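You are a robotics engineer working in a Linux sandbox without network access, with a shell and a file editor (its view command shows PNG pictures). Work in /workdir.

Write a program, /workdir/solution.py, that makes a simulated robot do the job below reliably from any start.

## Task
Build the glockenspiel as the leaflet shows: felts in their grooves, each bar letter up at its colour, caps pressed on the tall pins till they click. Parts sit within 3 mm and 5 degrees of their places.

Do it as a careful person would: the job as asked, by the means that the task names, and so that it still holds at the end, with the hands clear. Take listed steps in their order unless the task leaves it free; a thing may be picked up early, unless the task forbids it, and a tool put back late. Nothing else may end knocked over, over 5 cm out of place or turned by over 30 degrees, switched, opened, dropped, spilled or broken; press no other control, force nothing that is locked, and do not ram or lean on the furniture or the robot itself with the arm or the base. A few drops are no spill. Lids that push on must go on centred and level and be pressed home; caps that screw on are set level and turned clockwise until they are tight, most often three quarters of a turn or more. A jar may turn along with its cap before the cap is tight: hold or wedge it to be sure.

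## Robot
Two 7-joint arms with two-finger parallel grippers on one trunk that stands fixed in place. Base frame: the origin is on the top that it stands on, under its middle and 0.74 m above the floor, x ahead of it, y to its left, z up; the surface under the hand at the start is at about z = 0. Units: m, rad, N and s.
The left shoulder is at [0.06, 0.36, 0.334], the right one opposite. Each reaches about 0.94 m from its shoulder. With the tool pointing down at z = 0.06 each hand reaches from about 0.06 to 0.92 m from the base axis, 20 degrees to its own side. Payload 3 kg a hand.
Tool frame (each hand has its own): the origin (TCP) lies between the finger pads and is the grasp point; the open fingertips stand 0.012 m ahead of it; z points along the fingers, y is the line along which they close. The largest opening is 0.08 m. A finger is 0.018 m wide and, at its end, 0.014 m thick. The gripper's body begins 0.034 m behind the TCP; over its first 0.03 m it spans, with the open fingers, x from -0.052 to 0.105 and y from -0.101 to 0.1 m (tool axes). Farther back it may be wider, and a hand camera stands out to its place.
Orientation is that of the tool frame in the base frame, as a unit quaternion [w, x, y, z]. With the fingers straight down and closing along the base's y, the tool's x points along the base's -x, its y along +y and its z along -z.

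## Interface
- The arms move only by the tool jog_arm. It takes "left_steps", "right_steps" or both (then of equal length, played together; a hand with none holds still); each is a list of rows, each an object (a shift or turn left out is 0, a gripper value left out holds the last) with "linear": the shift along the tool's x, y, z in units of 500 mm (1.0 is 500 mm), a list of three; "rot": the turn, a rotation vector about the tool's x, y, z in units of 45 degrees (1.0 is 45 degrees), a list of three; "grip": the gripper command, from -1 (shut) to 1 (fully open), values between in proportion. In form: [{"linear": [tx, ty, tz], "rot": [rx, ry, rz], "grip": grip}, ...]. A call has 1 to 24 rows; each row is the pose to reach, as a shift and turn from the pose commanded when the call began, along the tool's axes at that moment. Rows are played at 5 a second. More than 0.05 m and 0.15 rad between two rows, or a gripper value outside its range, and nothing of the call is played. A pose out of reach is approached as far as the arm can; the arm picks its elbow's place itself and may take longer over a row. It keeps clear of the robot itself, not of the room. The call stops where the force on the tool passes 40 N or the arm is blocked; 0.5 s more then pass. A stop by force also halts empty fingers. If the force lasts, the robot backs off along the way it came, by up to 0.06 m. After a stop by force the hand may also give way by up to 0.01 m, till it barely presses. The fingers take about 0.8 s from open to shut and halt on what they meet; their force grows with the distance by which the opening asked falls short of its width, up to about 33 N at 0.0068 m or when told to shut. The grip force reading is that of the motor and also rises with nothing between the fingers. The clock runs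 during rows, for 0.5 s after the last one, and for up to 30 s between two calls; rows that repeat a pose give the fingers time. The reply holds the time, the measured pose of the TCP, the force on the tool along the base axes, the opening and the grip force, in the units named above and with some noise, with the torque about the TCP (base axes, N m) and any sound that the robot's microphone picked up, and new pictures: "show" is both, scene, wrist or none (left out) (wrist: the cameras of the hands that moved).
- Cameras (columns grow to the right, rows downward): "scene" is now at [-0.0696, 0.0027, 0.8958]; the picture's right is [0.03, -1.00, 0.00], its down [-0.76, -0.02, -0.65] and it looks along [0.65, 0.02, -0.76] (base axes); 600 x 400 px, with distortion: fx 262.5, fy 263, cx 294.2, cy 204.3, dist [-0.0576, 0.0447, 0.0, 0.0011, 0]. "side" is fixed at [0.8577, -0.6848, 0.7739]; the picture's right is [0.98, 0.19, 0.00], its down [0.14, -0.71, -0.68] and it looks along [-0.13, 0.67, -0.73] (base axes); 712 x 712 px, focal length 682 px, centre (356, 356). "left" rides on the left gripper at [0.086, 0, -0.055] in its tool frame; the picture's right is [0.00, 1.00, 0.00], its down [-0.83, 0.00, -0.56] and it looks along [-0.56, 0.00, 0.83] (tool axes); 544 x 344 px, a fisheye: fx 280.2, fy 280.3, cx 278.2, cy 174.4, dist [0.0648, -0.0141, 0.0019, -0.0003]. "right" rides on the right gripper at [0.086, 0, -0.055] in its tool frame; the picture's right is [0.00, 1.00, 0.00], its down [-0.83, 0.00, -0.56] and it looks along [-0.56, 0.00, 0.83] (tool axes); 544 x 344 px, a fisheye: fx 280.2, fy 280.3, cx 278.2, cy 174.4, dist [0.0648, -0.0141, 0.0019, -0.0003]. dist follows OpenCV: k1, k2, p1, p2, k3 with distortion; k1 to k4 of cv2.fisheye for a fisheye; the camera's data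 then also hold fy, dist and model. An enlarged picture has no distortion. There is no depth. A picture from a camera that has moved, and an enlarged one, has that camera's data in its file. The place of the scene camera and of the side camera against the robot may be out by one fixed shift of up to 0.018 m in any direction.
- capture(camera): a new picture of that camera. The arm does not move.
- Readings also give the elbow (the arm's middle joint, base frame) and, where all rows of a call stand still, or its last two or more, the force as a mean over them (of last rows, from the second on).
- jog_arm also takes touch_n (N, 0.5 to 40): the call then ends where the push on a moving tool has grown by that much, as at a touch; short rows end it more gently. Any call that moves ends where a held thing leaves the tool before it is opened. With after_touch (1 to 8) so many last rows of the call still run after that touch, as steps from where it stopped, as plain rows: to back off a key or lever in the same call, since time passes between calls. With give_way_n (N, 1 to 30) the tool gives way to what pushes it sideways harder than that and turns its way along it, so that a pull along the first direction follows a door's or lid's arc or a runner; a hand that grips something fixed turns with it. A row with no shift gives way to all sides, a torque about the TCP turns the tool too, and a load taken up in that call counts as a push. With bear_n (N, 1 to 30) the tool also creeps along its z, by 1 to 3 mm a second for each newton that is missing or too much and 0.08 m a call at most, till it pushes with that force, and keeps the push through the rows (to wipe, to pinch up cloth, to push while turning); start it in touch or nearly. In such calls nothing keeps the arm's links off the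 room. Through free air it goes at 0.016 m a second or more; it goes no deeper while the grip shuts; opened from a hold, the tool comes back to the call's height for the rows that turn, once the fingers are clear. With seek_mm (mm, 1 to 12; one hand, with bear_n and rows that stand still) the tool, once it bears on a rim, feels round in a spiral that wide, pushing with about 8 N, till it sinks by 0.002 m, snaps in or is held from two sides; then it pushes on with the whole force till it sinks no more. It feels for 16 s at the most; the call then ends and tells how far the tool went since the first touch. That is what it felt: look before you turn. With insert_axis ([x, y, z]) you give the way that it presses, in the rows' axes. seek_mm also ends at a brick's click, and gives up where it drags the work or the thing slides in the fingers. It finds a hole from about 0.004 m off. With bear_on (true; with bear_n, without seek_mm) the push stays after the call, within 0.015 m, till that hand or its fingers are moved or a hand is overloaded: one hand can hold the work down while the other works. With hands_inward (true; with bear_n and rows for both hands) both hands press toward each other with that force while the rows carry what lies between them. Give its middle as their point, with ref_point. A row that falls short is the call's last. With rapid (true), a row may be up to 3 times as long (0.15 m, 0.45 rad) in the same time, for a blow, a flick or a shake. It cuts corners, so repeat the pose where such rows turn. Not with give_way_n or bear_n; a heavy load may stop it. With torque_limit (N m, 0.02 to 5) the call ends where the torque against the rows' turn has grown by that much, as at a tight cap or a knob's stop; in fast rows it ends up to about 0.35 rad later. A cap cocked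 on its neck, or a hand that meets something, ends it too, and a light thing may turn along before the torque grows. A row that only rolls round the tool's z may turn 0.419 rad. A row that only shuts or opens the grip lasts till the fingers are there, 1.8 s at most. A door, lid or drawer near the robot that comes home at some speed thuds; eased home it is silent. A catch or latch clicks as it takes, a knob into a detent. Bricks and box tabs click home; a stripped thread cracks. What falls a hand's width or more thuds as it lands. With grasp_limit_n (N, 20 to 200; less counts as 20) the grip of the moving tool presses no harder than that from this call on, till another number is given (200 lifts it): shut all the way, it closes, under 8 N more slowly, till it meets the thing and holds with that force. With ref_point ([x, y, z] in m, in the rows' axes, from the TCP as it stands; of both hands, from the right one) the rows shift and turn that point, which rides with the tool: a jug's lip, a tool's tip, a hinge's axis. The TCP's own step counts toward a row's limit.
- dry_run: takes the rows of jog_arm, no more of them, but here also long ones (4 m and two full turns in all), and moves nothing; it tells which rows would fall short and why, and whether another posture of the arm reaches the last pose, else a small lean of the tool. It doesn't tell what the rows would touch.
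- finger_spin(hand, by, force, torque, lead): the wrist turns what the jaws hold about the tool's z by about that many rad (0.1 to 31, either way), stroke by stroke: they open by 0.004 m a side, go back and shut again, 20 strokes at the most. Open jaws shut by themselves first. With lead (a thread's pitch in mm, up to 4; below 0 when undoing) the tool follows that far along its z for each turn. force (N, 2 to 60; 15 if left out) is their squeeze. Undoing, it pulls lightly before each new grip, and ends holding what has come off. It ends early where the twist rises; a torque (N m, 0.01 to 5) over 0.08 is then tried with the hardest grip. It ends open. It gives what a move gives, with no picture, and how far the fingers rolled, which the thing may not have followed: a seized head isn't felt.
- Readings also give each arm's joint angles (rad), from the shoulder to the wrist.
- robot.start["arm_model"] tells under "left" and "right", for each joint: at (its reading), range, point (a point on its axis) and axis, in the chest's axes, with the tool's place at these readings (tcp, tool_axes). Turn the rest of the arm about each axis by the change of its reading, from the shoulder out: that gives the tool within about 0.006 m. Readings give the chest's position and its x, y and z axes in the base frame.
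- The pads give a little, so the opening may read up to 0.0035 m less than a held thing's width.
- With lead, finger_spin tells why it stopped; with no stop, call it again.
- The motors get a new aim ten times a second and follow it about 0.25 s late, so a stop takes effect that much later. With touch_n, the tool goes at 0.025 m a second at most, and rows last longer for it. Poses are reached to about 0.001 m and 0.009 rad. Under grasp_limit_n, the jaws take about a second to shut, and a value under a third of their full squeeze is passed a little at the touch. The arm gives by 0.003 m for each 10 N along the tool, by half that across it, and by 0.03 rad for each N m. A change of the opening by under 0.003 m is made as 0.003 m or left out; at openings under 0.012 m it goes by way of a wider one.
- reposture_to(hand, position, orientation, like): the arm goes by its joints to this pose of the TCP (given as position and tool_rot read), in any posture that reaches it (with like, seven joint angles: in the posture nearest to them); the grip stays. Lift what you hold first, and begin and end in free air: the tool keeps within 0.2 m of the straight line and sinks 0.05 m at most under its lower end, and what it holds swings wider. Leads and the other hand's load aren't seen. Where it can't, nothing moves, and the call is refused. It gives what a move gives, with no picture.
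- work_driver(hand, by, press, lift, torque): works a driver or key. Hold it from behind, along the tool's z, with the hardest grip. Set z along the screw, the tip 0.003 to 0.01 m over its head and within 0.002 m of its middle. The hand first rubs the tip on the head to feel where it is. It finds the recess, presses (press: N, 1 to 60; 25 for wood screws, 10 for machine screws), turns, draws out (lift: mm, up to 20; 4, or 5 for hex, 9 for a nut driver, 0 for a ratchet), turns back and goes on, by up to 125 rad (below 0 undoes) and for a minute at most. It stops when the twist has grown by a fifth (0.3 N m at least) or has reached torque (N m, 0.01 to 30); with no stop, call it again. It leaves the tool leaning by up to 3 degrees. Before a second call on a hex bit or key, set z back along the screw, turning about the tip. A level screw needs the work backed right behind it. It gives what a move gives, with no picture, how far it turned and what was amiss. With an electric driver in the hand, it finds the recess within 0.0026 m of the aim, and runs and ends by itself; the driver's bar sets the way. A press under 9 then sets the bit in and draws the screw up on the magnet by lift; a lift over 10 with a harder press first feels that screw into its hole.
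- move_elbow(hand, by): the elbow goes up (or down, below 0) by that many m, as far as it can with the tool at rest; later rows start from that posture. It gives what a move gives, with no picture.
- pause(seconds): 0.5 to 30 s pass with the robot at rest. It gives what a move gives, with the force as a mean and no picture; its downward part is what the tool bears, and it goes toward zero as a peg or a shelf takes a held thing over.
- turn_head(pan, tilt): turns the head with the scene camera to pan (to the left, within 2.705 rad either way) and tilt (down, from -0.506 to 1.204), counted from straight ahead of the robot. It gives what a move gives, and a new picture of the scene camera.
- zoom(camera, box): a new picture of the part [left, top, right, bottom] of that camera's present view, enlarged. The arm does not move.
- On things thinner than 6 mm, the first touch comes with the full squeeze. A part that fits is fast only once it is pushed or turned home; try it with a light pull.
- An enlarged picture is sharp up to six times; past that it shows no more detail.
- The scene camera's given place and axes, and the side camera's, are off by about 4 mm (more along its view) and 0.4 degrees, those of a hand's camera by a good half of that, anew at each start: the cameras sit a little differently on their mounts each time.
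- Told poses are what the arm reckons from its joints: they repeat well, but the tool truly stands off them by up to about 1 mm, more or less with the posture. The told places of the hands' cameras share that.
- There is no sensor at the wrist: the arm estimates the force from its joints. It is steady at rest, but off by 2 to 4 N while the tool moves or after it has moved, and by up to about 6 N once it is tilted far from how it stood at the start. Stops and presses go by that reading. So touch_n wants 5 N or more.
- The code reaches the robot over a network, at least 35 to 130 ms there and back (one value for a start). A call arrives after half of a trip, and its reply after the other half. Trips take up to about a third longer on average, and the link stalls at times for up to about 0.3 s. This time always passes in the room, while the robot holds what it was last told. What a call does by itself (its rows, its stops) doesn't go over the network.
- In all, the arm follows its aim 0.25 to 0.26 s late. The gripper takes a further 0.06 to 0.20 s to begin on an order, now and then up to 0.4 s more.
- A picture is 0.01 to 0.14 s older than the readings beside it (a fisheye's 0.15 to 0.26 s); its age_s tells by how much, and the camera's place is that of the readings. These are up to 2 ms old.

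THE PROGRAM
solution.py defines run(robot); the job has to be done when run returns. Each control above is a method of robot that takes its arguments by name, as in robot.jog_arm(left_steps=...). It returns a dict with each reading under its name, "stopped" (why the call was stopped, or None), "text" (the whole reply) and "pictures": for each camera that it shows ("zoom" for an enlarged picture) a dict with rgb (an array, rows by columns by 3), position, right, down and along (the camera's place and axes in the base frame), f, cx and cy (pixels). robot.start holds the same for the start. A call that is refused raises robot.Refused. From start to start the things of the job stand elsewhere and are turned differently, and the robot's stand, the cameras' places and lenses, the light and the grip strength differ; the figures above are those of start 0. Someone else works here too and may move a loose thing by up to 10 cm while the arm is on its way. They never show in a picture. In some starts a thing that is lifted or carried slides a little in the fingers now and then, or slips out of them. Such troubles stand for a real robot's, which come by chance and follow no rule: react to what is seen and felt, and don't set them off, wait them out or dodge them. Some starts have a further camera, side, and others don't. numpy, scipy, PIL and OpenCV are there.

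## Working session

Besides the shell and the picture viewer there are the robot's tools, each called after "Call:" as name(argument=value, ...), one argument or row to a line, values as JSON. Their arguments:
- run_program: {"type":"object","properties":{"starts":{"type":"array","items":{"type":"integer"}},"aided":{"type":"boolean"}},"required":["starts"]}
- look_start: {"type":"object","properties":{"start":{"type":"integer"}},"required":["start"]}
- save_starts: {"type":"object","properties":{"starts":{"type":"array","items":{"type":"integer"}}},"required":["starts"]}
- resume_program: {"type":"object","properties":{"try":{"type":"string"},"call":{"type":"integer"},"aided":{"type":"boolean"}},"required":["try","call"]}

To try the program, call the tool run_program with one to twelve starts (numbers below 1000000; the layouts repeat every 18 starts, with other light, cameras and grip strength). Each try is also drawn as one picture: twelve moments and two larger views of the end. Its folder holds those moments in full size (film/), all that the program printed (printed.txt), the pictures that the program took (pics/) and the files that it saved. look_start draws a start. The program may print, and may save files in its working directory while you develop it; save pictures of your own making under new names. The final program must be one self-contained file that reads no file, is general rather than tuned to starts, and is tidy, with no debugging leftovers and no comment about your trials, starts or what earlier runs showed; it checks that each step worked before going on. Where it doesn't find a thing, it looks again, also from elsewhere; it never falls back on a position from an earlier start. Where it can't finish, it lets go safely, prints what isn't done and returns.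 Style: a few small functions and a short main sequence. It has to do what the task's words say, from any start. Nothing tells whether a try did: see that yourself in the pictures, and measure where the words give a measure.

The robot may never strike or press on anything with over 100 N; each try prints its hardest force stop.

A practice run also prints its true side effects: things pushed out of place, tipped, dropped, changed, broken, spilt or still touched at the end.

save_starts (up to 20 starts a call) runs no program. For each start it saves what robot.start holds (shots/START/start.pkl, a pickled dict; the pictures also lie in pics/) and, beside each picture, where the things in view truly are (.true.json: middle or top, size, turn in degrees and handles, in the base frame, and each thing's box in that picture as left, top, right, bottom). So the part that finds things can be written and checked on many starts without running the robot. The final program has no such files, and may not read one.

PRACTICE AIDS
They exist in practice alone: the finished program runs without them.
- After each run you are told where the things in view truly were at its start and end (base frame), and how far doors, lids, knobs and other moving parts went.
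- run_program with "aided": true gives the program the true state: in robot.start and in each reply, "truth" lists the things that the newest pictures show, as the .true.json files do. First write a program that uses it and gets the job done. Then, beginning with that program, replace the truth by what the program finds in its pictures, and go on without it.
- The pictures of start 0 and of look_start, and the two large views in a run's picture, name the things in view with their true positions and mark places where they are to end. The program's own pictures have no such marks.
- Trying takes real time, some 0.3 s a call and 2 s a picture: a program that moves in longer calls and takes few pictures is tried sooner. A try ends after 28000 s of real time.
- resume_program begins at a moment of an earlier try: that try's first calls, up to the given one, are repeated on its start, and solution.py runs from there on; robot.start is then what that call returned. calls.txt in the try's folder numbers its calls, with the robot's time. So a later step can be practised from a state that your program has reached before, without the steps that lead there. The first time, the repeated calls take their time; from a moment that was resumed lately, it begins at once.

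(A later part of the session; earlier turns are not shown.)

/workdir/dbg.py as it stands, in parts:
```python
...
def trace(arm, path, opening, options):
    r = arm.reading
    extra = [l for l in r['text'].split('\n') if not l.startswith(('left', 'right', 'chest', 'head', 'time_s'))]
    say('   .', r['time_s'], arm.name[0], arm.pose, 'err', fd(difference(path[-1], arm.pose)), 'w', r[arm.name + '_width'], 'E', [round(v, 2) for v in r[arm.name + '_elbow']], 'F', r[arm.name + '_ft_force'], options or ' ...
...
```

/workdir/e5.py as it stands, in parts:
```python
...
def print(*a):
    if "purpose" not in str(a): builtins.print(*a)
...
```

Call:
run_program(
  starts=[18,21,27,32,30,35],
)

```text
start 18: the program ran to its end; ended at 791 s after 438 calls; force stops 9, the hardest at 99 N; side effects: gl cap4 is still touched; picture: runs/016_start18/film.png
truly, at the start (base frame, m): felt strip middle [0.722, 0.01, 0.019], turned 90.0 degrees; felt strip middle [0.769, 0.01, 0.019], turned 90.0 degrees; low c chime bar middle [0.63, -0.28, 0.024], turned 180.0 degrees; d chime bar middle [0.52, -0.28, 0.024], turned 180.0 degrees; e chime bar middle [0.685, -0.28, 0.024], turned 180.0 degrees; f chime bar middle [0.575, -0.28, 0.024], turned 180.0 degrees; g chime bar middle [0.63, 0.3, 0.024], turned 180.0 degrees; a chime bar middle [0.52, 0.3, 0.024], turned 180.0 degrees; b chime bar middle [0.685, 0.3, 0.024], turned 180.0 degrees; high c chime bar middle [0.575, 0.3, 0.024], turned 180.0 degrees; pin cap middle [0.775, -0.194, 0.019], turned 129.0 degrees; pin cap middle [0.81, -0.223, 0.007], turned 117.0 degrees; pin cap middle [0.795, -0.355, 0.019], turned 130.0 degrees; pin cap middle [0.707, -0.401, 0.007], turned -4.0 degrees;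 pin cap middle [0.758, 0.21, 0.021], turned -90.0 degrees; pin cap middle [0.826, 0.244, 0.007], turned 110.0 degrees
truly, at the end (base frame, m): felt strip middle [0.568, 0.182, 0.054], turned 71.0 degrees; felt strip middle [0.623, 0.166, 0.054], turned 78.0 degrees; low c chime bar middle [0.561, 0.053, 0.064], turned 75.0 degrees; d chime bar middle [0.571, 0.088, 0.064], turned 74.0 degrees; e chime bar middle [0.581, 0.122, 0.064], turned 74.0 degrees; f chime bar middle [0.591, 0.157, 0.064], turned 74.0 degrees; g chime bar middle [0.6, 0.191, 0.064], turned 74.0 degrees; a chime bar middle [0.61, 0.226, 0.064], turned 74.0 degrees; b chime bar middle [0.62, 0.26, 0.064], turned 75.0 degrees; high c chime bar middle [0.629, 0.296, 0.064], turned 75.0 degrees; pin cap middle [0.775, -0.194, 0.019], turned 129.0 degrees; pin cap middle [0.81, -0.223, 0.007], turned 117.0 degrees; pin cap middle [0.795, -0.355, 0.019], turned 130.0 degrees; pin cap middle [0.707, -0.401, 0.007], turned -4.0 degrees; pin cap middle [0.491, 0.522, 0.312], turned -26.0 degrees; pin cap middle [0.826, 0.244, 0.007], turned 110.0 degrees
the cap of high C: it has shifted in the fingers; looking again
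the cap of high C: it has shifted in the fingers; looking again
the cap of high C: it has shifted in the fingers; looking again
the cap of high C: it has shifted in the fingers; looking again
the cap of high C: it has shifted in the fingers; looking again
the cap of high C: it has shifted in the fingers; looking again
the cap of high C: it has shifted in the fingers; looking again
the cap of high C: it has shifted in the fingers; looking again
the cap of high C: it has shifted in the fingers; looking again
the cap of high C: it has shifted in the fingers; looking again
the cap of high C: it has shifted in the fingers; looking again
the cap of high C: it has shifted in the fingers; looking again
the cap of high C: the left arm was stopped on its way; looking again
the cap of high C: the left arm was stopped on its way; looking again
the cap of high C: the left arm was stopped on its way; looking again
the cap of high C: the left arm was stopped on its way; looking again
the cap of high C: the left arm was stopped on its way; looking again
the cap of high C: the left arm was stopped on its way; looking again
the cap of high C: the left arm was stopped on its way; looking again
the cap of high C: the left arm was stopped on its way; looking again
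Stopped: the cap of high C could not be fitted. Not done: the cap of high C, the cap of B, the cap of A, the cap of G, the cap of F, the cap of E, the cap of D, the cap of low C.

start 21: the program ran to its end; ended at 937 s after 494 calls; force stops 0; side effects: none; picture: runs/016_start21/film.png
truly, at the start (base frame, m): felt strip middle [0.722, 0.01, 0.019], turned 90.0 degrees; felt strip middle [0.769, 0.01, 0.019], turned 90.0 degrees; low c chime bar middle [0.63, -0.28, 0.024], turned -180.0 degrees; d chime bar middle [0.52, -0.28, 0.024], turned -180.0 degrees; e chime bar middle [0.685, -0.28, 0.024], turned 180.0 degrees; f chime bar middle [0.575, -0.28, 0.024], turned -180.0 degrees; g chime bar middle [0.63, 0.3, 0.024], turned -180.0 degrees; a chime bar middle [0.52, 0.3, 0.024], turned -180.0 degrees; b chime bar middle [0.685, 0.3, 0.024], turned -180.0 degrees; high c chime bar middle [0.575, 0.3, 0.024], turned -180.0 degrees; pin cap middle [0.758, -0.19, 0.021], turned -90.0 degrees; pin cap middle [0.73, -0.219, 0.019], turned -29.0 degrees; pin cap middle [0.787, -0.31, 0.019], turned 158.0 degrees; pin cap middle [0.786, -0.414, 0.007], turned -14.0 degrees; pin cap middle [0.816, 0.236, 0.007], turned -25.0 degrees; pin cap middle [0.816, 0.284, 0.007], turned 40.0 degrees
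truly, at the end (base frame, m): felt strip middle [0.566, 0.01, 0.045], turned 87.0 degrees; felt strip middle [0.623, 0.01, 0.045], turned 93.0 degrees; low c chime bar middle [0.595, -0.116, 0.055], turned 90.0 degrees; d chime bar middle [0.595, -0.08, 0.055], turned 90.0 degrees; e chime bar middle [0.595, -0.044, 0.055], turned 90.0 degrees; f chime bar middle [0.595, -0.008, 0.055], turned 90.0 degrees; g chime bar middle [0.595, 0.028, 0.055], turned 90.0 degrees; a chime bar middle [0.596, 0.064, 0.055], turned 90.0 degrees; b chime bar middle [0.596, 0.1, 0.055], turned 90.0 degrees; high c chime bar middle [0.595, 0.136, 0.055], turned 90.0 degrees; pin cap middle [0.758, -0.19, 0.021], turned -90.0 degrees; pin cap middle [0.729, -0.222, 0.019], turned -116.0 degrees; pin cap middle [0.786, -0.313, 0.019], turned -117.0 degrees; pin cap middle [0.786, -0.414, 0.007], turned -14.0 degrees; pin cap middle [0.816, 0.236, 0.007], turned -25.0 degrees; pin cap middle [0.816, 0.284, 0.007], turned 40.0 degrees
the cap of high C: it has shifted in the fingers; looking again
the cap of high C: it has shifted in the fingers; looking again
the cap of high C: it has shifted in the fingers; looking again
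the cap of high C: it has shifted in the fingers; looking again
the cap of high C: it has shifted in the fingers; looking again
the cap of high C: it has shifted in the fingers; looking again
the cap of high C: it has shifted in the fingers; looking again
the cap of high C: it has shifted in the fingers; looking again
the cap of high C: it has shifted in the fingers; looking again
the cap of high C: it has slipped out of the fingers; looking again
the cap of high C: it has shifted in the fingers; looking again
the cap of high C: it has shifted in the fingers; looking again
the cap of high C: it has shifted in the fingers; looking again
the cap of high C: it has shifted in the fingers; looking again
the cap of high C: it has shifted in the fingers; looking again
the cap of high C: it has shifted in the fingers; looking again
Stopped: the cap of high C could not be fitted. Not done: the cap of high C, the cap of B, the cap of A, the cap of G, the cap of F, the cap of E, the cap of D, the cap of low C.

start 27: the program ran to its end; ended at 1302 s after 702 calls; force stops 0; side effects: none; picture: runs/016_start27/film.png
truly, at the start (base frame, m): felt strip middle [0.722, 0.01, 0.019], turned 90.0 degrees; felt strip middle [0.769, 0.01, 0.019], turned 90.0 degrees; low c chime bar middle [0.63, -0.28, 0.024], turned 180.0 degrees; d chime bar middle [0.52, -0.28, 0.024], turned 180.0 degrees; e chime bar middle [0.685, -0.28, 0.024], turned 180.0 degrees; f chime bar middle [0.575, -0.28, 0.024], turned 180.0 degrees; g chime bar middle [0.63, 0.3, 0.024], turned 180.0 degrees; a chime bar middle [0.52, 0.3, 0.024], turned 180.0 degrees; b chime bar middle [0.685, 0.3, 0.024], turned 180.0 degrees; high c chime bar middle [0.575, 0.3, 0.024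], turned 180.0 degrees; pin cap middle [0.742, -0.239, 0.019], turned -71.0 degrees; pin cap middle [0.719, -0.275, 0.019], turned 122.0 degrees; pin cap middle [0.814, -0.362, 0.009], turned 19.0 degrees; pin cap middle [0.817, -0.401, 0.007], turned -134.0 degrees; pin cap middle [0.758, 0.21, 0.021], turned -90.0 degrees; pin cap middle [0.817, 0.239, 0.007], turned -99.0 degrees
truly, at the end (base frame, m): felt strip middle [0.565, 0.01, 0.045], turned 87.0 degrees; felt strip middle [0.622, 0.011, 0.045], turned 93.0 degrees; low c chime bar middle [0.594, -0.116, 0.055], turned 90.0 degrees; d chime bar middle [0.594, -0.079, 0.055], turned 90.0 degrees; e chime bar middle [0.595, -0.044, 0.055], turned 90.0 degrees; f chime bar middle [0.594, -0.008, 0.055], turned 90.0 degrees; g chime bar middle [0.595, 0.028, 0.055], turned 90.0 degrees; a chime bar middle [0.595, 0.065, 0.055], turned 90.0 degrees; b chime bar middle [0.595, 0.101, 0.055], turned 90.0 degrees; high c chime bar middle [0.595, 0.137, 0.055], turned 90.0 degrees; pin cap middle [0.738, -0.24, 0.019], turned -159.0 degrees; pin cap middle [0.716, -0.276, 0.019], turned -149.0 degrees; pin cap middle [0.592, -0.281, 0.021], turned 105.0 degrees; pin cap middle [0.817, -0.401, 0.007], turned -134.0 degrees; pin cap middle [0.56, 0.137, 0.071], turned -105.0 degrees; pin cap middle [0.556, 0.065, 0.071], turned -40.0 degrees
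the far felt: it has slipped out of the fingers; looking again
bar E: the fingers met something on their way; looking again
the cap of B: it has shifted in the fingers; looking again
the cap of A: it has slipped out of the fingers; looking again
the cap of A: it has shifted in the fingers; looking again
the cap of A: it has shifted in the fingers; looking again
the cap of A: it has shifted in the fingers; looking again
the cap of G: it has slipped out of the fingers; looking again
Stopped: the cap of G could not be fitted. Not done: the cap of G, the cap of F, the cap of E, the cap of D, the cap of low C.

start 32: the program ran to its end; ended at 978 s after 563 calls; force stops 0; side effects: none; picture: runs/016_start32/film.png
truly, at the start (base frame, m): felt strip middle [0.722, 0.01, 0.019], turned 90.0 degrees; felt strip middle [0.769, 0.01, 0.019], turned 90.0 degrees; low c chime bar middle [0.63, -0.28, 0.024], turned -180.0 degrees; d chime bar middle [0.52, -0.28, 0.024], turned -180.0 degrees; e chime bar middle [0.685, -0.28, 0.024], turned 180.0 degrees; f chime bar middle [0.575, -0.28, 0.024], turned -180.0 degrees; g chime bar middle [0.63, 0.3, 0.024], turned -180.0 degrees; a chime bar middle [0.52, 0.3, 0.024], turned -180.0 degrees; b chime bar middle [0.685, 0.3, 0.024], turned -180.0 degrees; high c chime bar middle [0.575, 0.3, 0.024], turned -180.0 degrees; pin cap middle [0.779, -0.193, 0.019], turned 144.0 degrees; pin cap middle [0.73, -0.276, 0.019], turned -121.0 degrees; pin cap middle [0.784, -0.31, 0.019], turned -179.0 degrees; pin cap middle [0.719, -0.446, 0.007], turned -103.0 degrees; pin cap middle [0.758, 0.21, 0.021], turned -90.0 degrees; pin cap middle [0.808, 0.245, 0.007], turned 14.0 degrees
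truly, at the end (base frame, m): felt strip middle [0.566, 0.009, 0.045], turned 87.0 degrees; felt strip middle [0.623, 0.011, 0.045], turned 93.0 degrees; low c chime bar middle [0.596, -0.117, 0.055], turned 90.0 degrees; d chime bar middle [0.595, -0.081, 0.055], turned 90.0 degrees; e chime bar middle [0.595, -0.043, 0.055], turned 90.0 degrees; f chime bar middle [0.595, -0.009, 0.055], turned 90.0 degrees; g chime bar middle [0.595, 0.029, 0.055], turned 90.0 degrees; a chime bar middle [0.596, 0.065, 0.055], turned 90.0 degrees; b chime bar middle [0.596, 0.099, 0.055], turned 90.0 degrees; high c chime bar middle [0.596, 0.136, 0.055], turned 90.0 degrees; pin cap middle [0.776, -0.193, 0.019], turned -180.0 degrees; pin cap middle [0.722, -0.278, 0.019], turned -159.0 degrees; pin cap middle [0.784, -0.307, 0.019], turned 91.0 degrees; pin cap middle [0.719, -0.446, 0.007], turned -103.0 degrees; pin cap middle [0.596, 0.301, 0.021], turned 140.0 degrees; pin cap middle [0.808, 0.245, 0.007], turned 14.0 degrees
the cap of high C: it has shifted in the fingers; looking again
the cap of high C: it has shifted in the fingers; looking again
the cap of high C: it has shifted in the fingers; looking again
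the cap of high C: it has shifted in the fingers; looking again
the cap of high C: it has shifted in the fingers; looking again
the cap of high C: it has shifted in the fingers; looking again
the cap of high C: it has shifted in the fingers; looking again
the cap of high C: it has shifted in the fingers; looking again
the cap of high C: it has shifted in the fingers; looking again
the cap of high C: it has shifted in the fingers; looking again
the cap of high C: it has shifted in the fingers; looking again
the cap of high C: it has shifted in the fingers; looking again
the cap of high C: it has shifted in the fingers; looking again
the cap of high C: it has shifted in the fingers; looking again
the cap of high C: it has shifted in the fingers; looking again
the cap of high C: it has shifted in the fingers; looking again
the cap of high C: it has shifted in the fingers; looking again
the cap of high C: it has shifted in the fingers; looking again
the cap of high C: it has shifted in the fingers; looking again
Stopped: the cap of high C could not be fitted. Not done: the cap of high C, the cap of B, the cap of A, the cap of G, the cap of F, the cap of E, the cap of D, the cap of low C.

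start 30: the program ran to its end; ended at 986 s after 526 calls; force stops 0; side effects: none; picture: runs/016_start30/film.png
truly, at the start (base frame, m): felt strip middle [0.722, 0.06, 0.019], turned 90.0 degrees; felt strip middle [0.773, 0.026, 0.019], turned 101.0 degrees; low c chime bar middle [0.63, -0.23, 0.024], turned 180.0 degrees; d chime bar middle [0.52, -0.23, 0.024], turned 180.0 degrees; e chime bar middle [0.685, -0.23, 0.024], turned 180.0 degrees; f chime bar middle [0.575, -0.23, 0.024], turned 180.0 degrees; g chime bar middle [0.63, 0.35, 0.024], turned 180.0 degrees; a chime bar middle [0.52, 0.35, 0.024], turned 180.0 degrees; b chime bar middle [0.685, 0.35, 0.024], turned 180.0 degrees; high c chime bar middle [0.575, 0.35, 0.024], turned 180.0 degrees; pin cap middle [0.758, -0.14, 0.021], turned -90.0 degrees; pin cap middle [0.793, -0.157, 0.019], turned 170.0 degrees; pin cap middle [0.798, -0.228, 0.019], turned -124.0 degrees; pin cap middle [0.795, -0.274, 0.019], turned -164.0 degrees; pin cap middle [0.814, 0.254, 0.007], turned -66.0 degrees; pin cap middle [0.816, 0.308, 0.007], turned -47.0 degrees
truly, at the end (base frame, m): felt strip middle [0.566, 0.059, 0.045], turned 87.0 degrees; felt strip middle [0.623, 0.061, 0.045], turned 93.0 degrees; low c chime bar middle [0.595, -0.067, 0.055], turned 90.0 degrees; d chime bar middle [0.595, -0.031, 0.055], turned 90.0 degrees; e chime bar middle [0.596, 0.006, 0.055], turned 89.0 degrees; f chime bar middle [0.596, 0.042, 0.055], turned 90.0 degrees; g chime bar middle [0.595, 0.077, 0.055], turned 90.0 degrees; a chime bar middle [0.596, 0.114, 0.055], turned 90.0 degrees; b chime bar middle [0.595, 0.149, 0.055], turned 90.0 degrees; high c chime bar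 middle [0.596, 0.186, 0.055], turned 89.0 degrees; pin cap middle [0.758, -0.14, 0.021], turned -90.0 degrees; pin cap middle [0.793, -0.157, 0.019], turned 170.0 degrees; pin cap middle [0.798, -0.228, 0.019], turned -124.0 degrees; pin cap middle [0.795, -0.274, 0.019], turned -164.0 degrees; pin cap middle [0.814, 0.254, 0.007], turned -66.0 degrees; pin cap middle [0.816, 0.308, 0.007], turned -47.0 degrees
the cap of high C: it has shifted in the fingers; looking again
the cap of high C: it has shifted in the fingers; looking again
the cap of high C: it has shifted in the fingers; looking again
the cap of high C: it has shifted in the fingers; looking again
the cap of high C: it has shifted in the fingers; looking again
the cap of high C: it has shifted in the fingers; looking again
the cap of high C: it has shifted in the fingers; looking again
the cap of high C: it has shifted in the fingers; looking again
the cap of high C: it has shifted in the fingers; looking again
the cap of high C: it has shifted in the fingers; looking again
the cap of high C: it has shifted in the fingers; looking again
the cap of high C: it has shifted in the fingers; looking again
the cap of high C: it has shifted in the fingers; looking again
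the cap of high C: it has shifted in the fingers; looking again
the cap of high C: it has shifted in the fingers; looking again
the cap of high C: it has shifted in the fingers; looking again
the cap of high C: it has shifted in the fingers; looking again
the cap of high C: it has shifted in the fingers; looking again
Stopped: the cap of high C could not be fitted. Not done: the cap of high C, the cap of B, the cap of A, the cap of G, the cap of F, the cap of E, the cap of D, the cap of low C.

start 35: the program crashed; ended at 1974 s after 1008 calls; force stops 16, the hardest at 140 N; side effects: none; picture: runs/016_start35/film.png
truly, at the start (base frame, m): felt strip middle [0.722, 0.01, 0.019], turned 90.0 degrees; felt strip middle [0.769, 0.01, 0.019], turned 90.0 degrees; low c chime bar middle [0.63, -0.28, 0.024], turned 180.0 degrees; d chime bar middle [0.52, -0.28, 0.024], turned 180.0 degrees; e chime bar middle [0.685, -0.28, 0.024], turned 180.0 degrees; f chime bar middle [0.575, -0.28, 0.024], turned 180.0 degrees; g chime bar middle [0.63, 0.3, 0.024], turned 180.0 degrees; a chime bar middle [0.52, 0.3, 0.024], turned 180.0 degrees; b chime bar middle [0.685, 0.3, 0.024], turned 180.0 degrees; high c chime bar middle [0.575, 0.3, 0.024], turned 180.0 degrees; pin cap middle [0.816, -0.184, 0.007], turned 25.0 degrees; pin cap middle [0.837, -0.287, 0.007], turned 134.0 degrees; pin cap middle [0.745, -0.297, 0.019], turned -134.0 degrees; pin cap middle [0.745, -0.408, 0.007], turned -59.0 degrees; pin cap middle [0.758, 0.21, 0.021], turned -90.0 degrees; pin cap middle [0.779, 0.254, 0.019], turned 152.0 degrees
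truly, at the end (base frame, m): felt strip middle [0.549, -0.237, 0.054], turned 104.0 degrees; felt strip middle [0.603, -0.221, 0.054], turned 110.0 degrees; low c chime bar middle [0.613, -0.35, 0.064], turned 107.0 degrees; d chime bar middle [0.603, -0.315, 0.064], turned 107.0 degrees; e chime bar middle [0.592, -0.281, 0.064], turned 106.0 degrees; f chime bar middle [0.581, -0.247, 0.064], turned 107.0 degrees; g chime bar middle [0.571, -0.212, 0.064], turned 107.0 degrees; a chime bar middle [0.561, -0.178, 0.064], turned 107.0 degrees; b chime bar middle [0.55, -0.144, 0.064], turned 107.0 degrees; high c chime bar middle [0.54, -0.109, 0.064], turned 107.0 degrees; pin cap middle [0.541, -0.258, 0.08], turned -73.0 degrees; pin cap middle [0.567, -0.363, 0.08], turned 47.0 degrees; pin cap middle [0.559, -0.328, 0.08], turned 74.0 degrees; pin cap middle [0.55, -0.293, 0.08], turned 119.0 degrees; pin cap middle [0.506, -0.118, 0.08], turned -90.0 degrees; pin cap middle [0.533, -0.223, 0.08], turned 48.0 degrees
cap of E: the fingers met something on their way; looking again
the cap of D: the fingers shut to 17 mm; looking again
the cap of D: the fingers shut to 18 mm; looking again
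the cap of low C: it has shifted in the fingers; looking again
the cap of low C: the fingers shut to 0 mm; looking again
the cap of low C: it has shifted in the fingers; looking again
the cap of low C: the right arm was stopped on its way; looking again
the cap of low C: the right arm was stopped on its way; looking again
the cap of low C: the right arm was stopped on its way; looking again
the cap of low C: the right arm was stopped on its way; looking again
the cap of low C: the right arm was stopped on its way; looking again
the cap of low C: the right arm was stopped on its way; looking again
the cap of low C: the right arm was stopped on its way; looking again
the cap of low C: the right arm was stopped on its way; looking again
the cap of low C: the right arm was stopped on its way; looking again
the cap of low C: the right arm was stopped on its way; looking again
the cap of low C: the right arm was stopped on its way; looking again
the cap of low C: the right arm was stopped on its way; looking again
the cap of low C: the right arm was stopped on its way; looking again
the cap of low C: the right arm was stopped on its way; looking again
the cap of low C: the right arm was stopped on its way; looking again
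Stopped: the cap of low C could not be fitted. Not done: the cap of low C.
Traceback (most recent call last):
  File "solution.py", line 1316, in run
    _run(robot)
    ~~~~^^^^^^^
  File "solution.py", line 1310, in run
    right.park()
    ~~~~~~~~~~^^
  File "solution.py", line 419, in park
    self.go(raised(self.pose, max(0, 0.16 - self.pose[2, 3])), pose_at((0.5, 0.52 * self.side, 0.3)))
    ~~~~~~~^^^^^^^^^^^^^^^^^^^^^^^^^^^^^^^^^^^^^^^^^^^^^^^^^^^^^^^^^^^^^^^^^^^^^^^^^^^^^^^^^^^^^^^^^^
  File "solution.py", line 405, in go
    return self.play(path[1:] + path[-1:] * rest, opening, **options)
           ~~~~~~~~~^^^^^^^^^^^^^^^^^^^^^^^^^^^^^^^^^^^^^^^^^^^^^^^^^
  File "solution.py", line 367, in play
    raise Missed("it has shifted in the fingers" if self.load else "it has slipped out of the fingers")
<run_path>.Missed: it has slipped out of the fingers
```

```bash
cd /workdir; python3 tr.py 16_30 "cap of high C" -m | head -70 | cut -c1-230
```

```text
the cap of high C
   . 407.2 l (696.5 359.7 258.5 | -0.26 8.02 -0.36) e[-0.38 -0.19 0.28] w 0.0799 E [0.26, 0.41, 0.59] F [0.5, -0.8, 0.6]  
   . 411.4 l (754.8 467.8 75.6 | -76.10 0.34 -0.12) e[-0.91 0.15 -0.06] w 0.04 E [0.33, 0.49, 0.48] F [0.2, -0.1, 0.4]  
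   . 414.5 l (754.8 467.2 76.3 | -145.92 0.36 -0.01) e[-0.07 -0.37 0.64] w 0.04 E [0.32, 0.51, 0.46] F [1.3, -0.8, 0.0]  
  pinpoint 0.5
  axis -109 -0 next 0.58
 fit cap [59, 60] (759.1 473.9 7.0 | 93.45 89.85 -157.38) 0.86
  local [162.2 414.1 -31.2]
  plan (3.1, '(759.3 476.9 13.0 | -94.17 0.00 0.00)', (15, -0.003, 0, 15))
   . 419 l (759.3 476.3 34.2 | -94.62 -0.40 0.10) e[0.62 0.06 -0.81] w 0.0248 E [0.34, 0.5, 0.44] F [-0.4, 0.4, 0.3]  
   . 420.8 l (759.1 477.9 13.2 | -94.21 0.24 -0.09) e[-0.96 -0.26 0.19] w 0.0248 E [0.34, 0.5, 0.43] F [-0.3, -0.8, 1.0] {'touch_n': 7} 
   . 422 l (759.1 477.9 13.1 | -94.21 0.08 -0.08) e[0.00 0.00 -0.10] w 0.0112 E [0.34, 0.5, 0.43] F [-0.3, -0.8, 1.1]  
   . 423 l (759.4 477.0 52.1 | -94.21 0.08 -0.08) e[0.88 0.37 -0.08] w 0.0112 E [0.33, 0.5, 0.46] F [-0.4, 0.6, -0.5]  
   . 425.4 l (595.2 352.5 56.0 | -44.92 0.26 0.02) e[0.12 0.66 0.32] w 0.0112 E [0.27, 0.44, 0.57] F [0.1, 0.4, 1.0]  
   . 427.8 l (595.2 351.1 26.0 | -44.92 -0.13 -0.32) e[1.11 -0.33 0.32] w 0.0112 E [0.29, 0.44, 0.55] F [0.1, 0.8, 2.1] {'touch_n': 6} 
   . 429 l (595.1 351.1 26.0 | -44.92 -0.13 -0.32) e[-0.07 -0.07 -0.00] w 0.0281 E [0.29, 0.44, 0.55] F [0.0, 0.8, 2.2]  
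   . 430.2 l (594.2 351.5 100.3 | -44.92 -0.15 -0.06) e[-0.92 -0.35 0.12] w 0.0281 E [0.24, 0.43, 0.59] F [1.2, -0.4, -0.3]  
   . 434 l (597.1 349.7 78.2 | 35.02 -0.14 0.07) e[0.11 -0.43 -0.98] w 0.04 E [0.26, 0.4, 0.59] F [0.3, 1.2, 1.0]  
   . 437.1 l (596.7 350.3 79.3 | -35.17 -0.03 -0.11) e[-0.20 0.17 0.10] w 0.04 E [0.26, 0.43, 0.58] F [2.0, -1.1, -0.6]  
  pinpoint 0.47
  axis -45 -0 next 0.62
 fit cap [61, 62] (591.8 344.4 19.1 | -161.95 89.93 -116.61) 0.91
  local [ -4.9 284.4 -19.1]
   . 442 l (594.8 340.8 43.3 | -45.38 44.99 -0.07) e[-0.29 -0.41 0.51] w 0.022 E [0.35, 0.37, 0.49] F [0.3, -0.4, 2.0]  
   . 443.8 l (595.6 341.2 27.8 | -45.38 44.99 -0.07) e[0.26 0.44 0.36] w 0.022 E [0.35, 0.37, 0.48] F [0.0, 0.2, 3.4] {'touch_n': 7} 
   . 445 l (595.6 341.2 27.8 | -45.38 44.99 -0.07) e[-0.00 0.00 0.00] w 0.0112 E [0.35, 0.37, 0.48] F [0.2, 0.2, 3.3]  
   . 449 l (596.4 349.5 39.3 | -60.22 -29.91 -0.07) e[0.23 -0.57 -0.18] w 0.0112 E [0.25, 0.57, 0.5] F [1.7, -0.7, 0.8]  
   . 450.6 l (596.6 350.7 29.2 | -59.88 -30.01 0.43) e[-0.63 0.20 0.21] w 0.0112 E [0.26, 0.57, 0.49] F [2.1, 0.0, 2.0] {'touch_n': 6} 
   . 451.8 l (596.6 350.7 29.2 | -59.88 -30.01 0.43) e[0.00 0.00 0.00] w 0.0223 E [0.26, 0.57, 0.49] F [2.2, 0.1, 2.0]  
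   . 453 l (596.6 350.8 100.3 | -59.85 -29.93 0.52) e[0.01 0.05 0.18] w 0.0223 E [0.21, 0.57, 0.54] F [1.7, 0.6, 0.7]  
   . 457.6 l (596.5 349.6 78.7 | 34.69 0.29 -0.15) e[-0.46 -0.21 -0.44] w 0.0403 E [0.26, 0.41, 0.59] F [0.7, 0.2, 1.7]  
   . 458.6 l (596.6 349.7 78.9 | 34.69 0.25 -0.04) e[-0.32 -0.19 -0.24] w 0.0403 E [0.26, 0.41, 0.59] F [0.6, 0.2, 1.7]  
   . 461.7 l (597.7 350.4 79.7 | -34.80 0.08 -0.14) e[0.51 0.85 0.52] w 0.0403 E [0.26, 0.44, 0.58] F [1.6, 0.2, 0.3]  
  pinpoint 0.54
  axis 64 1 next 0.71
 fit cap [63, 64] (599.1 346.9 20.3 | -0.00 0.07 -0.14) 0.92
  local [  2.4 286.9 -17.9]
  plan (0.07, '(599.1 346.9 29.3 | 15.00 0.00 0.00)', (15, 0, 0, 0))
   . 466.1 l (598.6 346.5 50.9 | 15.06 -0.11 -0.02) e[-0.67 -0.26 -0.38] w 0.0212 E [0.28, 0.41, 0.57] F [0.2, 0.0, 1.2]  
   . 467.9 l (599.3 347.4 28.6 | 15.06 -0.23 -0.03) e[0.24 0.43 -0.68] w 0.0212 E [0.29, 0.42, 0.56] F [1.1, 0.1, 2.0] {'touch_n': 7} 
   . 469.3 l (599.3 347.4 28.7 | 15.06 -0.23 -0.03) e[0.00 -0.00 0.10] w 0.0112 E [0.29, 0.42, 0.56] F [1.5, 0.2, 2.0]  
   . 470.5 l (599.0 347.6 101.4 | 15.06 -0.11 -0.02) e[-0.23 0.27 1.21] w 0.0112 E [0.25, 0.41, 0.6] F [1.4, 0.2, -1.3]  
   . 473.1 l (562.8 185.9 93.5 | -0.34 0.23 -0.00) e[0.15 -0.12 -0.69] w 0.013 E [0.26, 0.37, 0.59] F [0.6, 1.0, 1.7]  
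MISSED it has shifted in the fingers
   . 474.1 l (562.4 186.0 120.0 | -0.23 0.23 -0.00) e[-0.40 0.10 -0.19] w 0.013 E [0.24, 0.36, 0.6] F [-0.4, 0.1, 0.2]  
   . 476.5 l (596.9 348.9 60.3 | -44.77 -0.02 0.26) e[0.82 -0.71 0.11] w 0.013 E [0.27, 0.44, 0.57] F [-0.2, -0.5, 1.7]  
   . 478.9 l (597.4 350.3 31.0 | -45.28 0.04 0.11) e[0.19 0.63 0.81] w 0.013 E [0.29, 0.45, 0.55] F [-0.4, -0.9, 2.4] {'touch_n': 6} 
   . 480.3 l (597.4 350.3 29.7 | -45.28 -0.02 0.26) e[0.00 -0.00 -1.30] w 0.0281 E [0.29, 0.45, 0.55] F [-0.4, -1.0, 2.8]  
   . 481.5 l (597.3 350.9 101.0 | -45.39 0.17 -0.19) e[-0.50 0.35 0.81] w 0.0281 E [0.25, 0.44, 0.59] F [0.4, 0.2, 0.8]  
   . 484.6 l (577.4 350.9 258.3 | -0.13 7.91 -0.24) e[-0.02 0.58 0.11] w 0.0799 E [0.16, 0.37, 0.64] F [2.1, -0.4, -0.9]  
   . 487.7 l (594.7 351.1 75.1 | 35.02 0.00 0.00) e[0.03 0.13 -0.54] w 0.04 E [0.26, 0.42, 0.58] F [0.0, -1.8, 0.9]  
   . 490.8 l (595.0 351.4 76.4 | -34.80 -0.36 -0.01) e[-0.09 0.46 0.69] w 0.04 E [0.26, 0.46, 0.57] F [1.1, -0.5, 0.5]  
  pinpoint 0.54
  axis 29 1 next 0.69
 fit cap [66, 67] (596.8 351.0 20.3 | -0.00 0.73 -0.40) 0.91
  local [ 1.00e-01  2.91e+02 -1.79e+01]
  plan (0.07, '(596.8 351.0 29.3 | 15.00 0.00 0.00)', (15, 0, 0, 0))
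   . 494.9 l (596.2 351.0 51.0 | 14.82 0.17 0.48) e[-0.59 0.17 -0.32] w 0.0209 E [0.28, 0.44, 0.57] F [-0.9, 0.3, 2.1]  
   . 496.7 l (597.3 351.1 29.2 | 14.70 0.11 0.01) e[0.50 -0.02 -0.12] w 0.0209 E [0.29, 0.44, 0.55] F [0.5, 0.9, 2.4] {'touch_n': 7} 
   . 498.1 l (597.3 351.1 29.1 | 15.17 0.11 0.02) e[0.00 -0.00 -0.10] w 0.0112 E [0.29, 0.44, 0.55] F [0.7, 0.8, 2.4]  
   . 499.4 l (596.4 351.0 100.5 | 15.29 0.11 0.02) e[-0.90 0.14 0.28] w 0.0112 E [0.25, 0.43, 0.59] F [1.4, -0.7, 0.3]  
   . 502.1 l (562.2 185.7 94.1 | -0.46 -0.23 0.00) e[-0.39 -0.34 -0.11] w 0.013 E [0.26, 0.38, 0.59] F [1.0, 0.3, 2.0]  
MISSED it has shifted in the fingers
   . 503.1 l (562.0 186.6 120.8 | -0.34 -0.23 0.00) e[-0.20 0.90 0.59] w 0.013 E [0.24, 0.38, 0.6] F [1.2, -0.1, -0.1]  
   . 505.5 l (597.3 349.4 59.3 | -44.77 0.00 0.00) e[0.81 -0.05 -0.91] w 0.013 E [0.27, 0.47, 0.56] F [0.9, 0.5, 1.0]  
   . 507.9 l (596.5 349.9 30.2 | -45.18 0.00 0.00) e[-0.11 -0.26 -0.01] w 0.013 E [0.28, 0.47, 0.54] F [-0.7, -1.1, 1.7] {'touch_n': 6} 
   . 509.1 l (596.5 349.9 30.2 | -45.28 0.00 0.00) e[0.00 0.00 0.00] w 0.0281 E [0.28, 0.47, 0.54] F [-0.6, -1.2, 1.5]  
   . 510.3 l (596.2 349.8 100.2 | -45.18 0.00 0.00) e[-0.14 -0.28 -0.01] w 0.0281 E [0.25, 0.46, 0.58] F [-0.8, -1.2, 0.3]  
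   . 513.4 l (576.6 350.2 258.8 | -0.25 8.15 -0.25) e[0.02 0.28 0.59] w 0.0799 E [0.16, 0.38, 0.64] F [1.2, 0.7, -0.3]  
   . 516.5 l (595.6 350.6 75.4 | 35.02 -0.14 0.07) e[0.95 -0.01 -0.25] w 0.04 E [0.26, 0.44, 0.58] F [0.0, -0.8, 1.2]  Traceback (most recent call last):
  File "/workdir/tr.py", line 19, in <module>
    print(l[:260])
    ~~~~~^^^^^^^^^
BrokenPipeError: [Errno 32] Broken pipe
```

```bash
cd /workdir && python3 tr.py 16_18 "cap of high C" -m > tmp/a.txt; n=$(grep -n "stopped on its way" tmp/a.txt | head -1 | cut -d: -f1); sed -n "$((n-16)),$((n+8))p" tmp/a.txt | cut -c1-330
```

```text
 fit cap [102, 103] (596.4 300.2 20.2 | 0.00 -0.03 -0.26) 0.88
  local [ 1.000e-01  2.905e+02 -1.780e+01]
  plan (0.07, '(596.4 300.2 29.2 | 15.00 0.00 0.00)', (15, 0, 0, 0))
   . 748.7 l (596.4 300.4 50.9 | 14.70 0.13 -0.10) e[0.09 0.21 -0.30] w 0.0207 E [0.28, 0.48, 0.54] F [-0.3, -0.8, -1.3]  
   . 750.5 l (596.5 300.0 29.5 | 15.06 -0.16 0.33) e[0.08 -0.20 0.30] w 0.0207 E [0.29, 0.48, 0.53] F [-0.1, -0.1, -1.5] {'touch_n': 7} 
   . 751.9 l (596.4 300.0 29.6 | 15.06 -0.16 0.33) e[-0.10 0.03 0.10] w 0.0116 E [0.29, 0.48, 0.53] F [-0.2, -0.3, -1.2]  
   . 753 l (596.2 300.6 99.4 | 15.06 -0.16 0.33) e[-0.04 0.63 -0.63] w 0.0116 E [0.26, 0.47, 0.57] F [0.9, -1.3, -0.8]  
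   . 755.6 l (561.9 135.4 95.1 | -0.11 0.11 -0.23) e[-0.06 -0.33 1.07] w 0.0116 E [0.29, 0.42, 0.55] F [-0.5, -0.9, -0.4]  
 fit cap [104] (561.9 135.7 85.3 | -0.15 -1.44 -0.15) 0.79
  in hand (-0.3 0.0 -9.6 | 0.00 -1.52 -0.00) (0.0 0.0 -9.0 | 0.00 0.00 0.00)
   . 758 l (562.4 135.9 86.3 | -0.12 1.03 -0.12) e[-0.19 0.20 3.64] w 0.0127 E [0.3, 0.42, 0.55] F [0.6, -2.6, -0.9] {'touch_n': 6} !! stopped in row 9: TOUCH
  depth [-0.01164305  0.18420473 -2.35890408]
   . 764.9 l (561.2 135.7 78.9 | 0.00 0.00 -0.23) e[-1.07 -0.19 -7.42] w 0.0129 E [0.3, 0.41, 0.55] F [-1.2, -1.0, -1.6] {'bear_n': 30, 'seek_mm': 3} !! went: [-0.0012, 0.0001, -0.0015] / heard: snap / stopped in row 10: SANK
MISSED it has shifted in the fingers
   . 765.8 l (560.5 135.5 120.1 | 0.00 0.11 0.34) e[-0.70 -0.20 0.05] w 0.0135 E [0.28, 0.41, 0.57] F [-1.3, -1.7, -10.1]  
   . 768.3 l (599.1 301.6 92.4 | -45.28 -0.33 -0.48) e[0.70 3.40 32.35] w 0.0127 E [0.26, 0.51, 0.54] F [1.4, -2.5, -4.0]  !! / stopped in row 9: the force on the tool passed its limit at 87 N (the readings are from after the stop)
MISSED the left arm was stopped on its way
   . 769.3 l (598.7 301.4 117.2 | -45.28 -0.19 -0.17) e[-0.16 -0.40 -2.86] w 0.0127 E [0.25, 0.51, 0.56] F [-1.2, -4.5, -8.8]  
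   . 770.8 l (600.8 301.7 92.1 | -45.03 -0.39 -0.34) e[1.83 4.68 32.05] w 0.0127 E [0.26, 0.51, 0.54] F [0.1, -0.3, -2.7]  !! / stopped in row 4: the force on the tool passed its limit at 99 N (the readings are from after the stop)
MISSED the left arm was stopped on its way
   . 771.8 l (600.2 300.6 117.3 | -45.18 -0.66 -0.10) e[0.34 -1.19 -2.76] w 0.0127 E [0.25, 0.51, 0.56] F [-0.5, -4.0, -10.4]  
   . 773.3 l (597.5 301.0 93.8 | -45.18 0.02 -0.26) e[-0.01 1.85 33.75] w 0.0127 E [0.26, 0.51, 0.54] F [-1.4, 0.1, -1.7]  !! / stopped in row 4: the force on the tool passed its limit at 90 N (the readings are from after the stop)
MISSED the left arm was stopped on its way
   . 774.3 l (596.7 301.9 116.7 | -45.18 0.02 -0.26) e[-1.20 0.08 -3.35] w 0.0127 E [0.25, 0.51, 0.56] F [1.2, -4.6, -11.5]  
   . 775.8 l (597.5 302.2 93.4 | -45.03 0.02 -0.26) e[-0.86 2.69 33.35] w 0.0125 E [0.26, 0.51, 0.55] F [0.5, -0.4, -2.1]  !! / stopped in row 4: the force on the tool passed its limit at 96 N (the readings are from after the stop)
```

```bash
cd /workdir && python3 tr.py 16_35 "cap of low C" -m > tmp/b.txt; n=$(grep -n "stopped on its way" tmp/b.txt | head -1 | cut -d: -f1); sed -n "$((n-16)),$((n+6))p" tmp/b.txt | cut -c1-330; grep -c leant runs/016*/trace.txt
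```

```text
 fit cap [271, 272] (592.8 -280.4 20.0 | -0.00 1.23 -0.46) 0.84
  local [  -1.4 -290.2  -18. ]
  plan (0.0, '(592.8 -280.4 29.0 | -0.00 0.00 0.00)', (0, 0, 0, 0))
   . 1916 r (592.7 -281.2 50.7 | 0.34 0.00 0.00) e[-0.14 -0.80 -0.22] w 0.0211 E [0.22, -0.12, 0.48] F [2.5, 0.1, 1.9]  !! / 
   . 1918 r (592.9 -280.1 29.3 | -0.23 0.00 0.00) e[0.06 0.30 0.38] w 0.0211 E [0.23, -0.11, 0.47] F [1.3, 2.5, -0.3] {'touch_n': 7} !! / 
   . 1919 r (592.9 -280.1 29.3 | -0.23 0.00 0.00) e[-0.00 0.00 0.00] w 0.0116 E [0.23, -0.11, 0.47] F [0.7, 2.5, -0.1]  !! / 
   . 1920 r (592.9 -279.6 100.1 | -0.23 0.00 0.00) e[-0.00 0.50 0.14] w 0.0116 E [0.2, -0.12, 0.51] F [3.4, 0.6, -0.8]  !! / 
   . 1923 r (546.8 -116.5 93.5 | 0.23 -0.11 -0.11) e[0.67 -0.25 -0.46] w 0.0127 E [0.12, -0.09, 0.5] F [0.6, -0.3, 0.4]  !! / 
 fit cap [273] (546.3 -116.7 84.5 | 0.14 -0.46 -0.03) 0.94
  in hand (-0.6 0.1 -9.1 | 0.00 -0.39 -0.00) (0.0 0.0 -9.0 | 0.00 0.00 0.00)
   . 1925 r (546.2 -116.3 82.3 | -0.34 0.34 -0.12) e[-0.54 0.10 0.20] w 0.0127 E [0.13, -0.09, 0.5] F [1.3, 0.5, 0.0] {'touch_n': 6} !! / 
  depth [-0.53029321  0.08634447 -5.7965399 ]
   . 1931 r (545.4 -115.9 79.4 | -0.57 -0.23 0.23) e[-0.78 0.40 -2.90] w 0.013 E [0.13, -0.09, 0.5] F [1.3, 1.2, 0.7] {'bear_n': 30, 'seek_mm': 3} !! went: [-0.0011, 0.0001, -0.0012] / heard: snap/ / stopped in row 10: SANK
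MISSED it has shifted in the fingers
   . 1932 r (545.0 -115.9 120.1 | -0.46 -0.12 -0.34) e[-0.40 -0.00 0.11] w 0.0133 E [0.12, -0.09, 0.52] F [1.3, 0.0, -10.4]  !! / 
   . 1935 r (596.4 -282.0 94.0 | 60.26 -0.57 0.07) e[-0.41 -2.78 34.01] w 0.0127 E [0.21, -0.15, 0.54] F [1.5, 1.5, -2.5]  !! / / stopped in row 11: the force on the tool passed its limit at 133 N (the readings are from after the stop)
MISSED the right arm was stopped on its way
   . 1936 r (595.2 -282.7 116.1 | 60.00 -0.37 0.18) e[-1.24 0.69 -3.88] w 0.0127 E [0.2, -0.16, 0.55] F [-0.6, 1.1, -6.8]  !! / 
   . 1937 r (596.8 -281.0 93.8 | 60.00 -0.73 0.11) e[0.66 -2.63 33.81] w 0.0127 E [0.22, -0.15, 0.54] F [1.7, 1.7, -0.4]  !! / / stopped in row 4: the force on the tool passed its limit at 75 N (the readings are from after the stop)
MISSED the right arm was stopped on its way
   . 1938 r (596.4 -280.8 116.8 | 60.00 -0.37 0.18) e[-0.07 0.44 -3.19] w 0.0127 E [0.2, -0.16, 0.55] F [0.7, 1.8, -9.1]  !! / 
   . 1940 r (595.8 -282.6 93.6 | 60.00 -0.10 -0.06) e[-1.23 -2.56 33.61] w 0.0127 E [0.21, -0.15, 0.54] F [0.3, 2.2, -3.2]  !! / / stopped in row 4: the force on the tool passed its limit at 76 N (the readings are from after the stop)
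MISSED the right arm was stopped on its way
runs/016_start18/trace.txt:0
runs/016_start21/trace.txt:0
runs/016_start27/trace.txt:0
runs/016_start30/trace.txt:0
runs/016_start32/trace.txt:0
runs/016_start35/trace.txt:4
```

```bash
cd /workdir && grep -n -B3 "leant" runs/016_start35/trace.txt | head -12 | cut -c1-420; grep "leant" runs/016_start35/trace.txt | cut -c1-150;  python3 - <<'E'
import re,glob
for f in sorted(glob.glob('runs/016*/trace.txt')):
    lo={}
    for l in open(f):
        m=re.match(r'   \. (\S+) ([lr]) \((.*?)\) .* E \[(.*?)\]',l)
        if m:
            e=eval(m[4]); k=m[2]
            if k not in lo or e[2]<lo[k][0][2]: lo[k]=(e,m[3],m[1])
    print(f,lo)
E
```

```text
2444-  axis 61 0 next 0.44
2445- fit cap [252, 253] (594.1 -280.1 18.2 | 75.66 89.73 14.34) 0.72
2446-  local [-1.000e-01 -2.898e+02 -1.980e+01]
2447:   . 1784 r (597.3 -271.3 52.9 | 61.86 44.44 0.35) err [-4.39 1.38 11.16 | -0.03 -0.56 0.39] w 0.022 E [0.23, -0.08, 0.38] F [0.3, -0.1, 1.2]  !! the right upper arm leant on something, up to 43 N / hardest press of base, trunk or arm so far: 42 N / stops so far: 1 / stopped in row 13 (right hand): the arm was blocked (upper arm on something outside); the commanded pose is now the measured one
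2448:   . 1786 r (596.9 -274.0 27.7 | 61.47 44.50 -0.08) err [1.01 0.43 2.14 | -0.19 -0.50 0.11] w 0.022 E [0.23, -0.08, 0.37] F [-0.8, -1.1, 0.8] {'touch_n': 7} !! the right upper arm leant on something, up to 25 N / hardest press of base, trunk or arm so far: 42 N / stops so far: 1
2449:   . 1788 r (596.5 -274.1 27.7 | 60.78 44.66 -0.41) err [-0.20 0.30 -0.20 | 0.16 0.16 -0.49] w 0.0118 E [0.23, -0.08, 0.37] F [0.8, -0.7, 1.7]  !! the right upper arm leant on something, up to 26 N / hardest press of base, trunk or arm so far: 42 N / stops so far: 1
2450:   . 1791 r (593.3 -282.2 37.8 | 59.83 -29.92 0.18) err [-2.51 -0.21 -0.15 | 0.07 0.08 -0.17] w 0.0118 E [0.26, -0.19, 0.53] F [3.8, 0.4, 0.1]  !! the right upper arm leant on something, up to 26 N / hardest press of base, trunk or arm so far: 42 N / stops so far: 1
   . 1784 r (597.3 -271.3 52.9 | 61.86 44.44 0.35) err [-4.39 1.38 11.16 | -0.03 -0.56 0.39] w 0.022 E [0.23, -0.08, 0.38] F [0.3, -0.1, 1.2]  !! the 
   . 1786 r (596.9 -274.0 27.7 | 61.47 44.50 -0.08) err [1.01 0.43 2.14 | -0.19 -0.50 0.11] w 0.022 E [0.23, -0.08, 0.37] F [-0.8, -1.1, 0.8] {'touch_
   . 1788 r (596.5 -274.1 27.7 | 60.78 44.66 -0.41) err [-0.20 0.30 -0.20 | 0.16 0.16 -0.49] w 0.0118 E [0.23, -0.08, 0.37] F [0.8, -0.7, 1.7]  !! the
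   . 1791 r (593.3 -282.2 37.8 | 59.83 -29.92 0.18) err [-2.51 -0.21 -0.15 | 0.07 0.08 -0.17] w 0.0118 E [0.26, -0.19, 0.53] F [3.8, 0.4, 0.1]  !! the
runs/016_start18/trace.txt {'r': ((0.37, -0.26, 0.4), '797.1 11.1 117.4 | 178.97 12.47 -6.22', '120.2'), 'l': ((0.36, 0.35, 0.45), '759.4 210.0 28.9 | 15.06 -0.14 0.21', '403.5')}
runs/016_start21/trace.txt {'r': ((0.37, -0.27, 0.4), '797.5 10.1 118.9 | 179.07 12.13 -6.55', '120.6'), 'l': ((0.38, 0.4, 0.41), '808.5 428.4 12.9 | 80.02 -0.32 0.03', '412')}
runs/016_start27/trace.txt {'r': ((0.37, -0.28, 0.39), '768.3 -62.4 30.7 | 90.17 -0.73 -1.86', '123'), 'l': ((0.38, 0.38, 0.38), '816.9 238.0 13.5 | 5.97 -1.92 -0.56', '641.8')}
runs/016_start30/trace.txt {'r': ((0.36, -0.26, 0.39), '801.5 31.7 117.8 | -169.39 17.13 -5.15', '121.1'), 'l': ((0.34, 0.5, 0.43), '759.1 477.9 13.2 | -94.21 0.24 -0.09', '420.8')}
runs/016_start32/trace.txt {'r': ((0.37, -0.28, 0.39), '768.5 -60.8 29.2 | 90.17 -0.65 -1.95', '123.4'), 'l': ((0.36, 0.35, 0.45), '757.3 209.5 29.2 | 14.93 0.00 0.00', '393.6')}
runs/016_start35/trace.txt {'r': ((0.38, -0.38, 0.37), '836.0 -287.3 15.2 | -46.26 -2.34 2.99', '1114'), 'l': ((0.37, 0.45, 0.39), '773.3 254.8 24.2 | 162.51 0.05 0.34', '622.7')}
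```

```bash
cd /workdir && cat > sw.py <<'E'
# usage: sw.py RUN : elbow swivel (deg, + = inward) over time
import re,glob,sys,numpy as np
from scipy.spatial.transform import Rotation as R
for f in sorted(glob.glob(f'runs/{int(sys.argv[1]):03d}*/trace.txt')):
    S={'l':[],'r':[]}
    for l in open(f):
        m=re.match(r'   \. (\S+) ([lr]) \((.*?)\) .* E \[(.*?)\]',l)
        if m:
            side=1 if m[2]=='l' else -1
            e=np.array(eval(m[4])); v=[float(x) for x in m[3].replace('|','').split()]
            w=np.array(v[:3])/1000+R.from_euler('ZYX',v[3:],degrees=True).apply([0,0,.21]); s=np.array([.06,.36*side,.334])
            a=(w-s)/np.linalg.norm(w-s); up=np.array([0,0,1])-a*a[2]; up/=np.linalg.norm(up); left=np.cross(up,a)
            S[m[2]].append((float(m[1]),-side*np.degrees(np.arctan2((e-s)@left,(e-s)@up))))
    print(f.split('/')[1])
    for k,s in S.items():
        s=np.array(s); print(' ',k,' '.join(f'{c[:,1].min():.0f}..{c[:,1].max():.0f}' for c in np.array_split(s,12)))
E
python3 sw.py 16
```

```text
016_start18
  l -16..5 -15..0 -28..-2 -22..-3 -32..-5 -37..-11 -40..-15 -40..-13 -43..-18 -43..-19 -43..-22 -38..-30
  r -18..5 -35..-4 -22..-4 -35..-6 -20..-15 -29..-1 -13..-3 -4..1 -3..1 -3..7 3..7 -13..15
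016_start21
  l -16..6 -14..1 -42..-4 -40..-5 -32..-7 -37..-9 -40..-15 -43..-19 -40..-2 -30..-5 -38..-9 -40..-13
  r -18..5 -35..-7 -25..-4 -40..-7 -24..-18 -34..-2 -17..-5 -5..-1 -6..1 -6..5 1..5 -13..12
016_start27
  l -16..6 -13..1 -17..-1 -43..-10 -24..-5 -31..-13 -46..-16 -56..-10 -49..-20 -35..-7 -37..-13 -56..-26
  r -35..5 -42..-5 -17..1 -7..10 -11..27 6..19 -7..15 -2..8 -9..2 -19..1 -19..-9 -24..10
016_start30
  l -14..6 -15..-0 -40..-5 -25..-2 -37..-7 -39..-11 -41..-17 -43..-19 -43..-17 -43..-19 -44..-19 -44..-21
  r -20..9 -31..-2 -22..-2 -40..-6 -19..-16 -29..-2 -11..-2 -3..3 -1..3 -2..9 2..8 -17..17
016_start32
  l -14..7 -17..-1 -28..-3 -30..-5 -35..-9 -38..-11 -38..-18 -40..-20 -42..-20 -40..-21 -40..-22 -40..-22
  r -18..5 -35..-7 -23..-4 -44..-7 -26..-18 -34..-2 -17..-6 -5..-1 -6..1 -6..3 0..4 -11..12
016_start35
  l -16..5 -14..0 -17..-3 -44..-9 -41..-9 -45..-6 -44..-13 -57..-15 -45..-15 -32..-7 -63..-26 -61..-24
  r -39..5 -15..6 -11..23 -25..32 -35..1 -57..-5 -54..28 24..62 34..63 41..66 29..65 38..54
```

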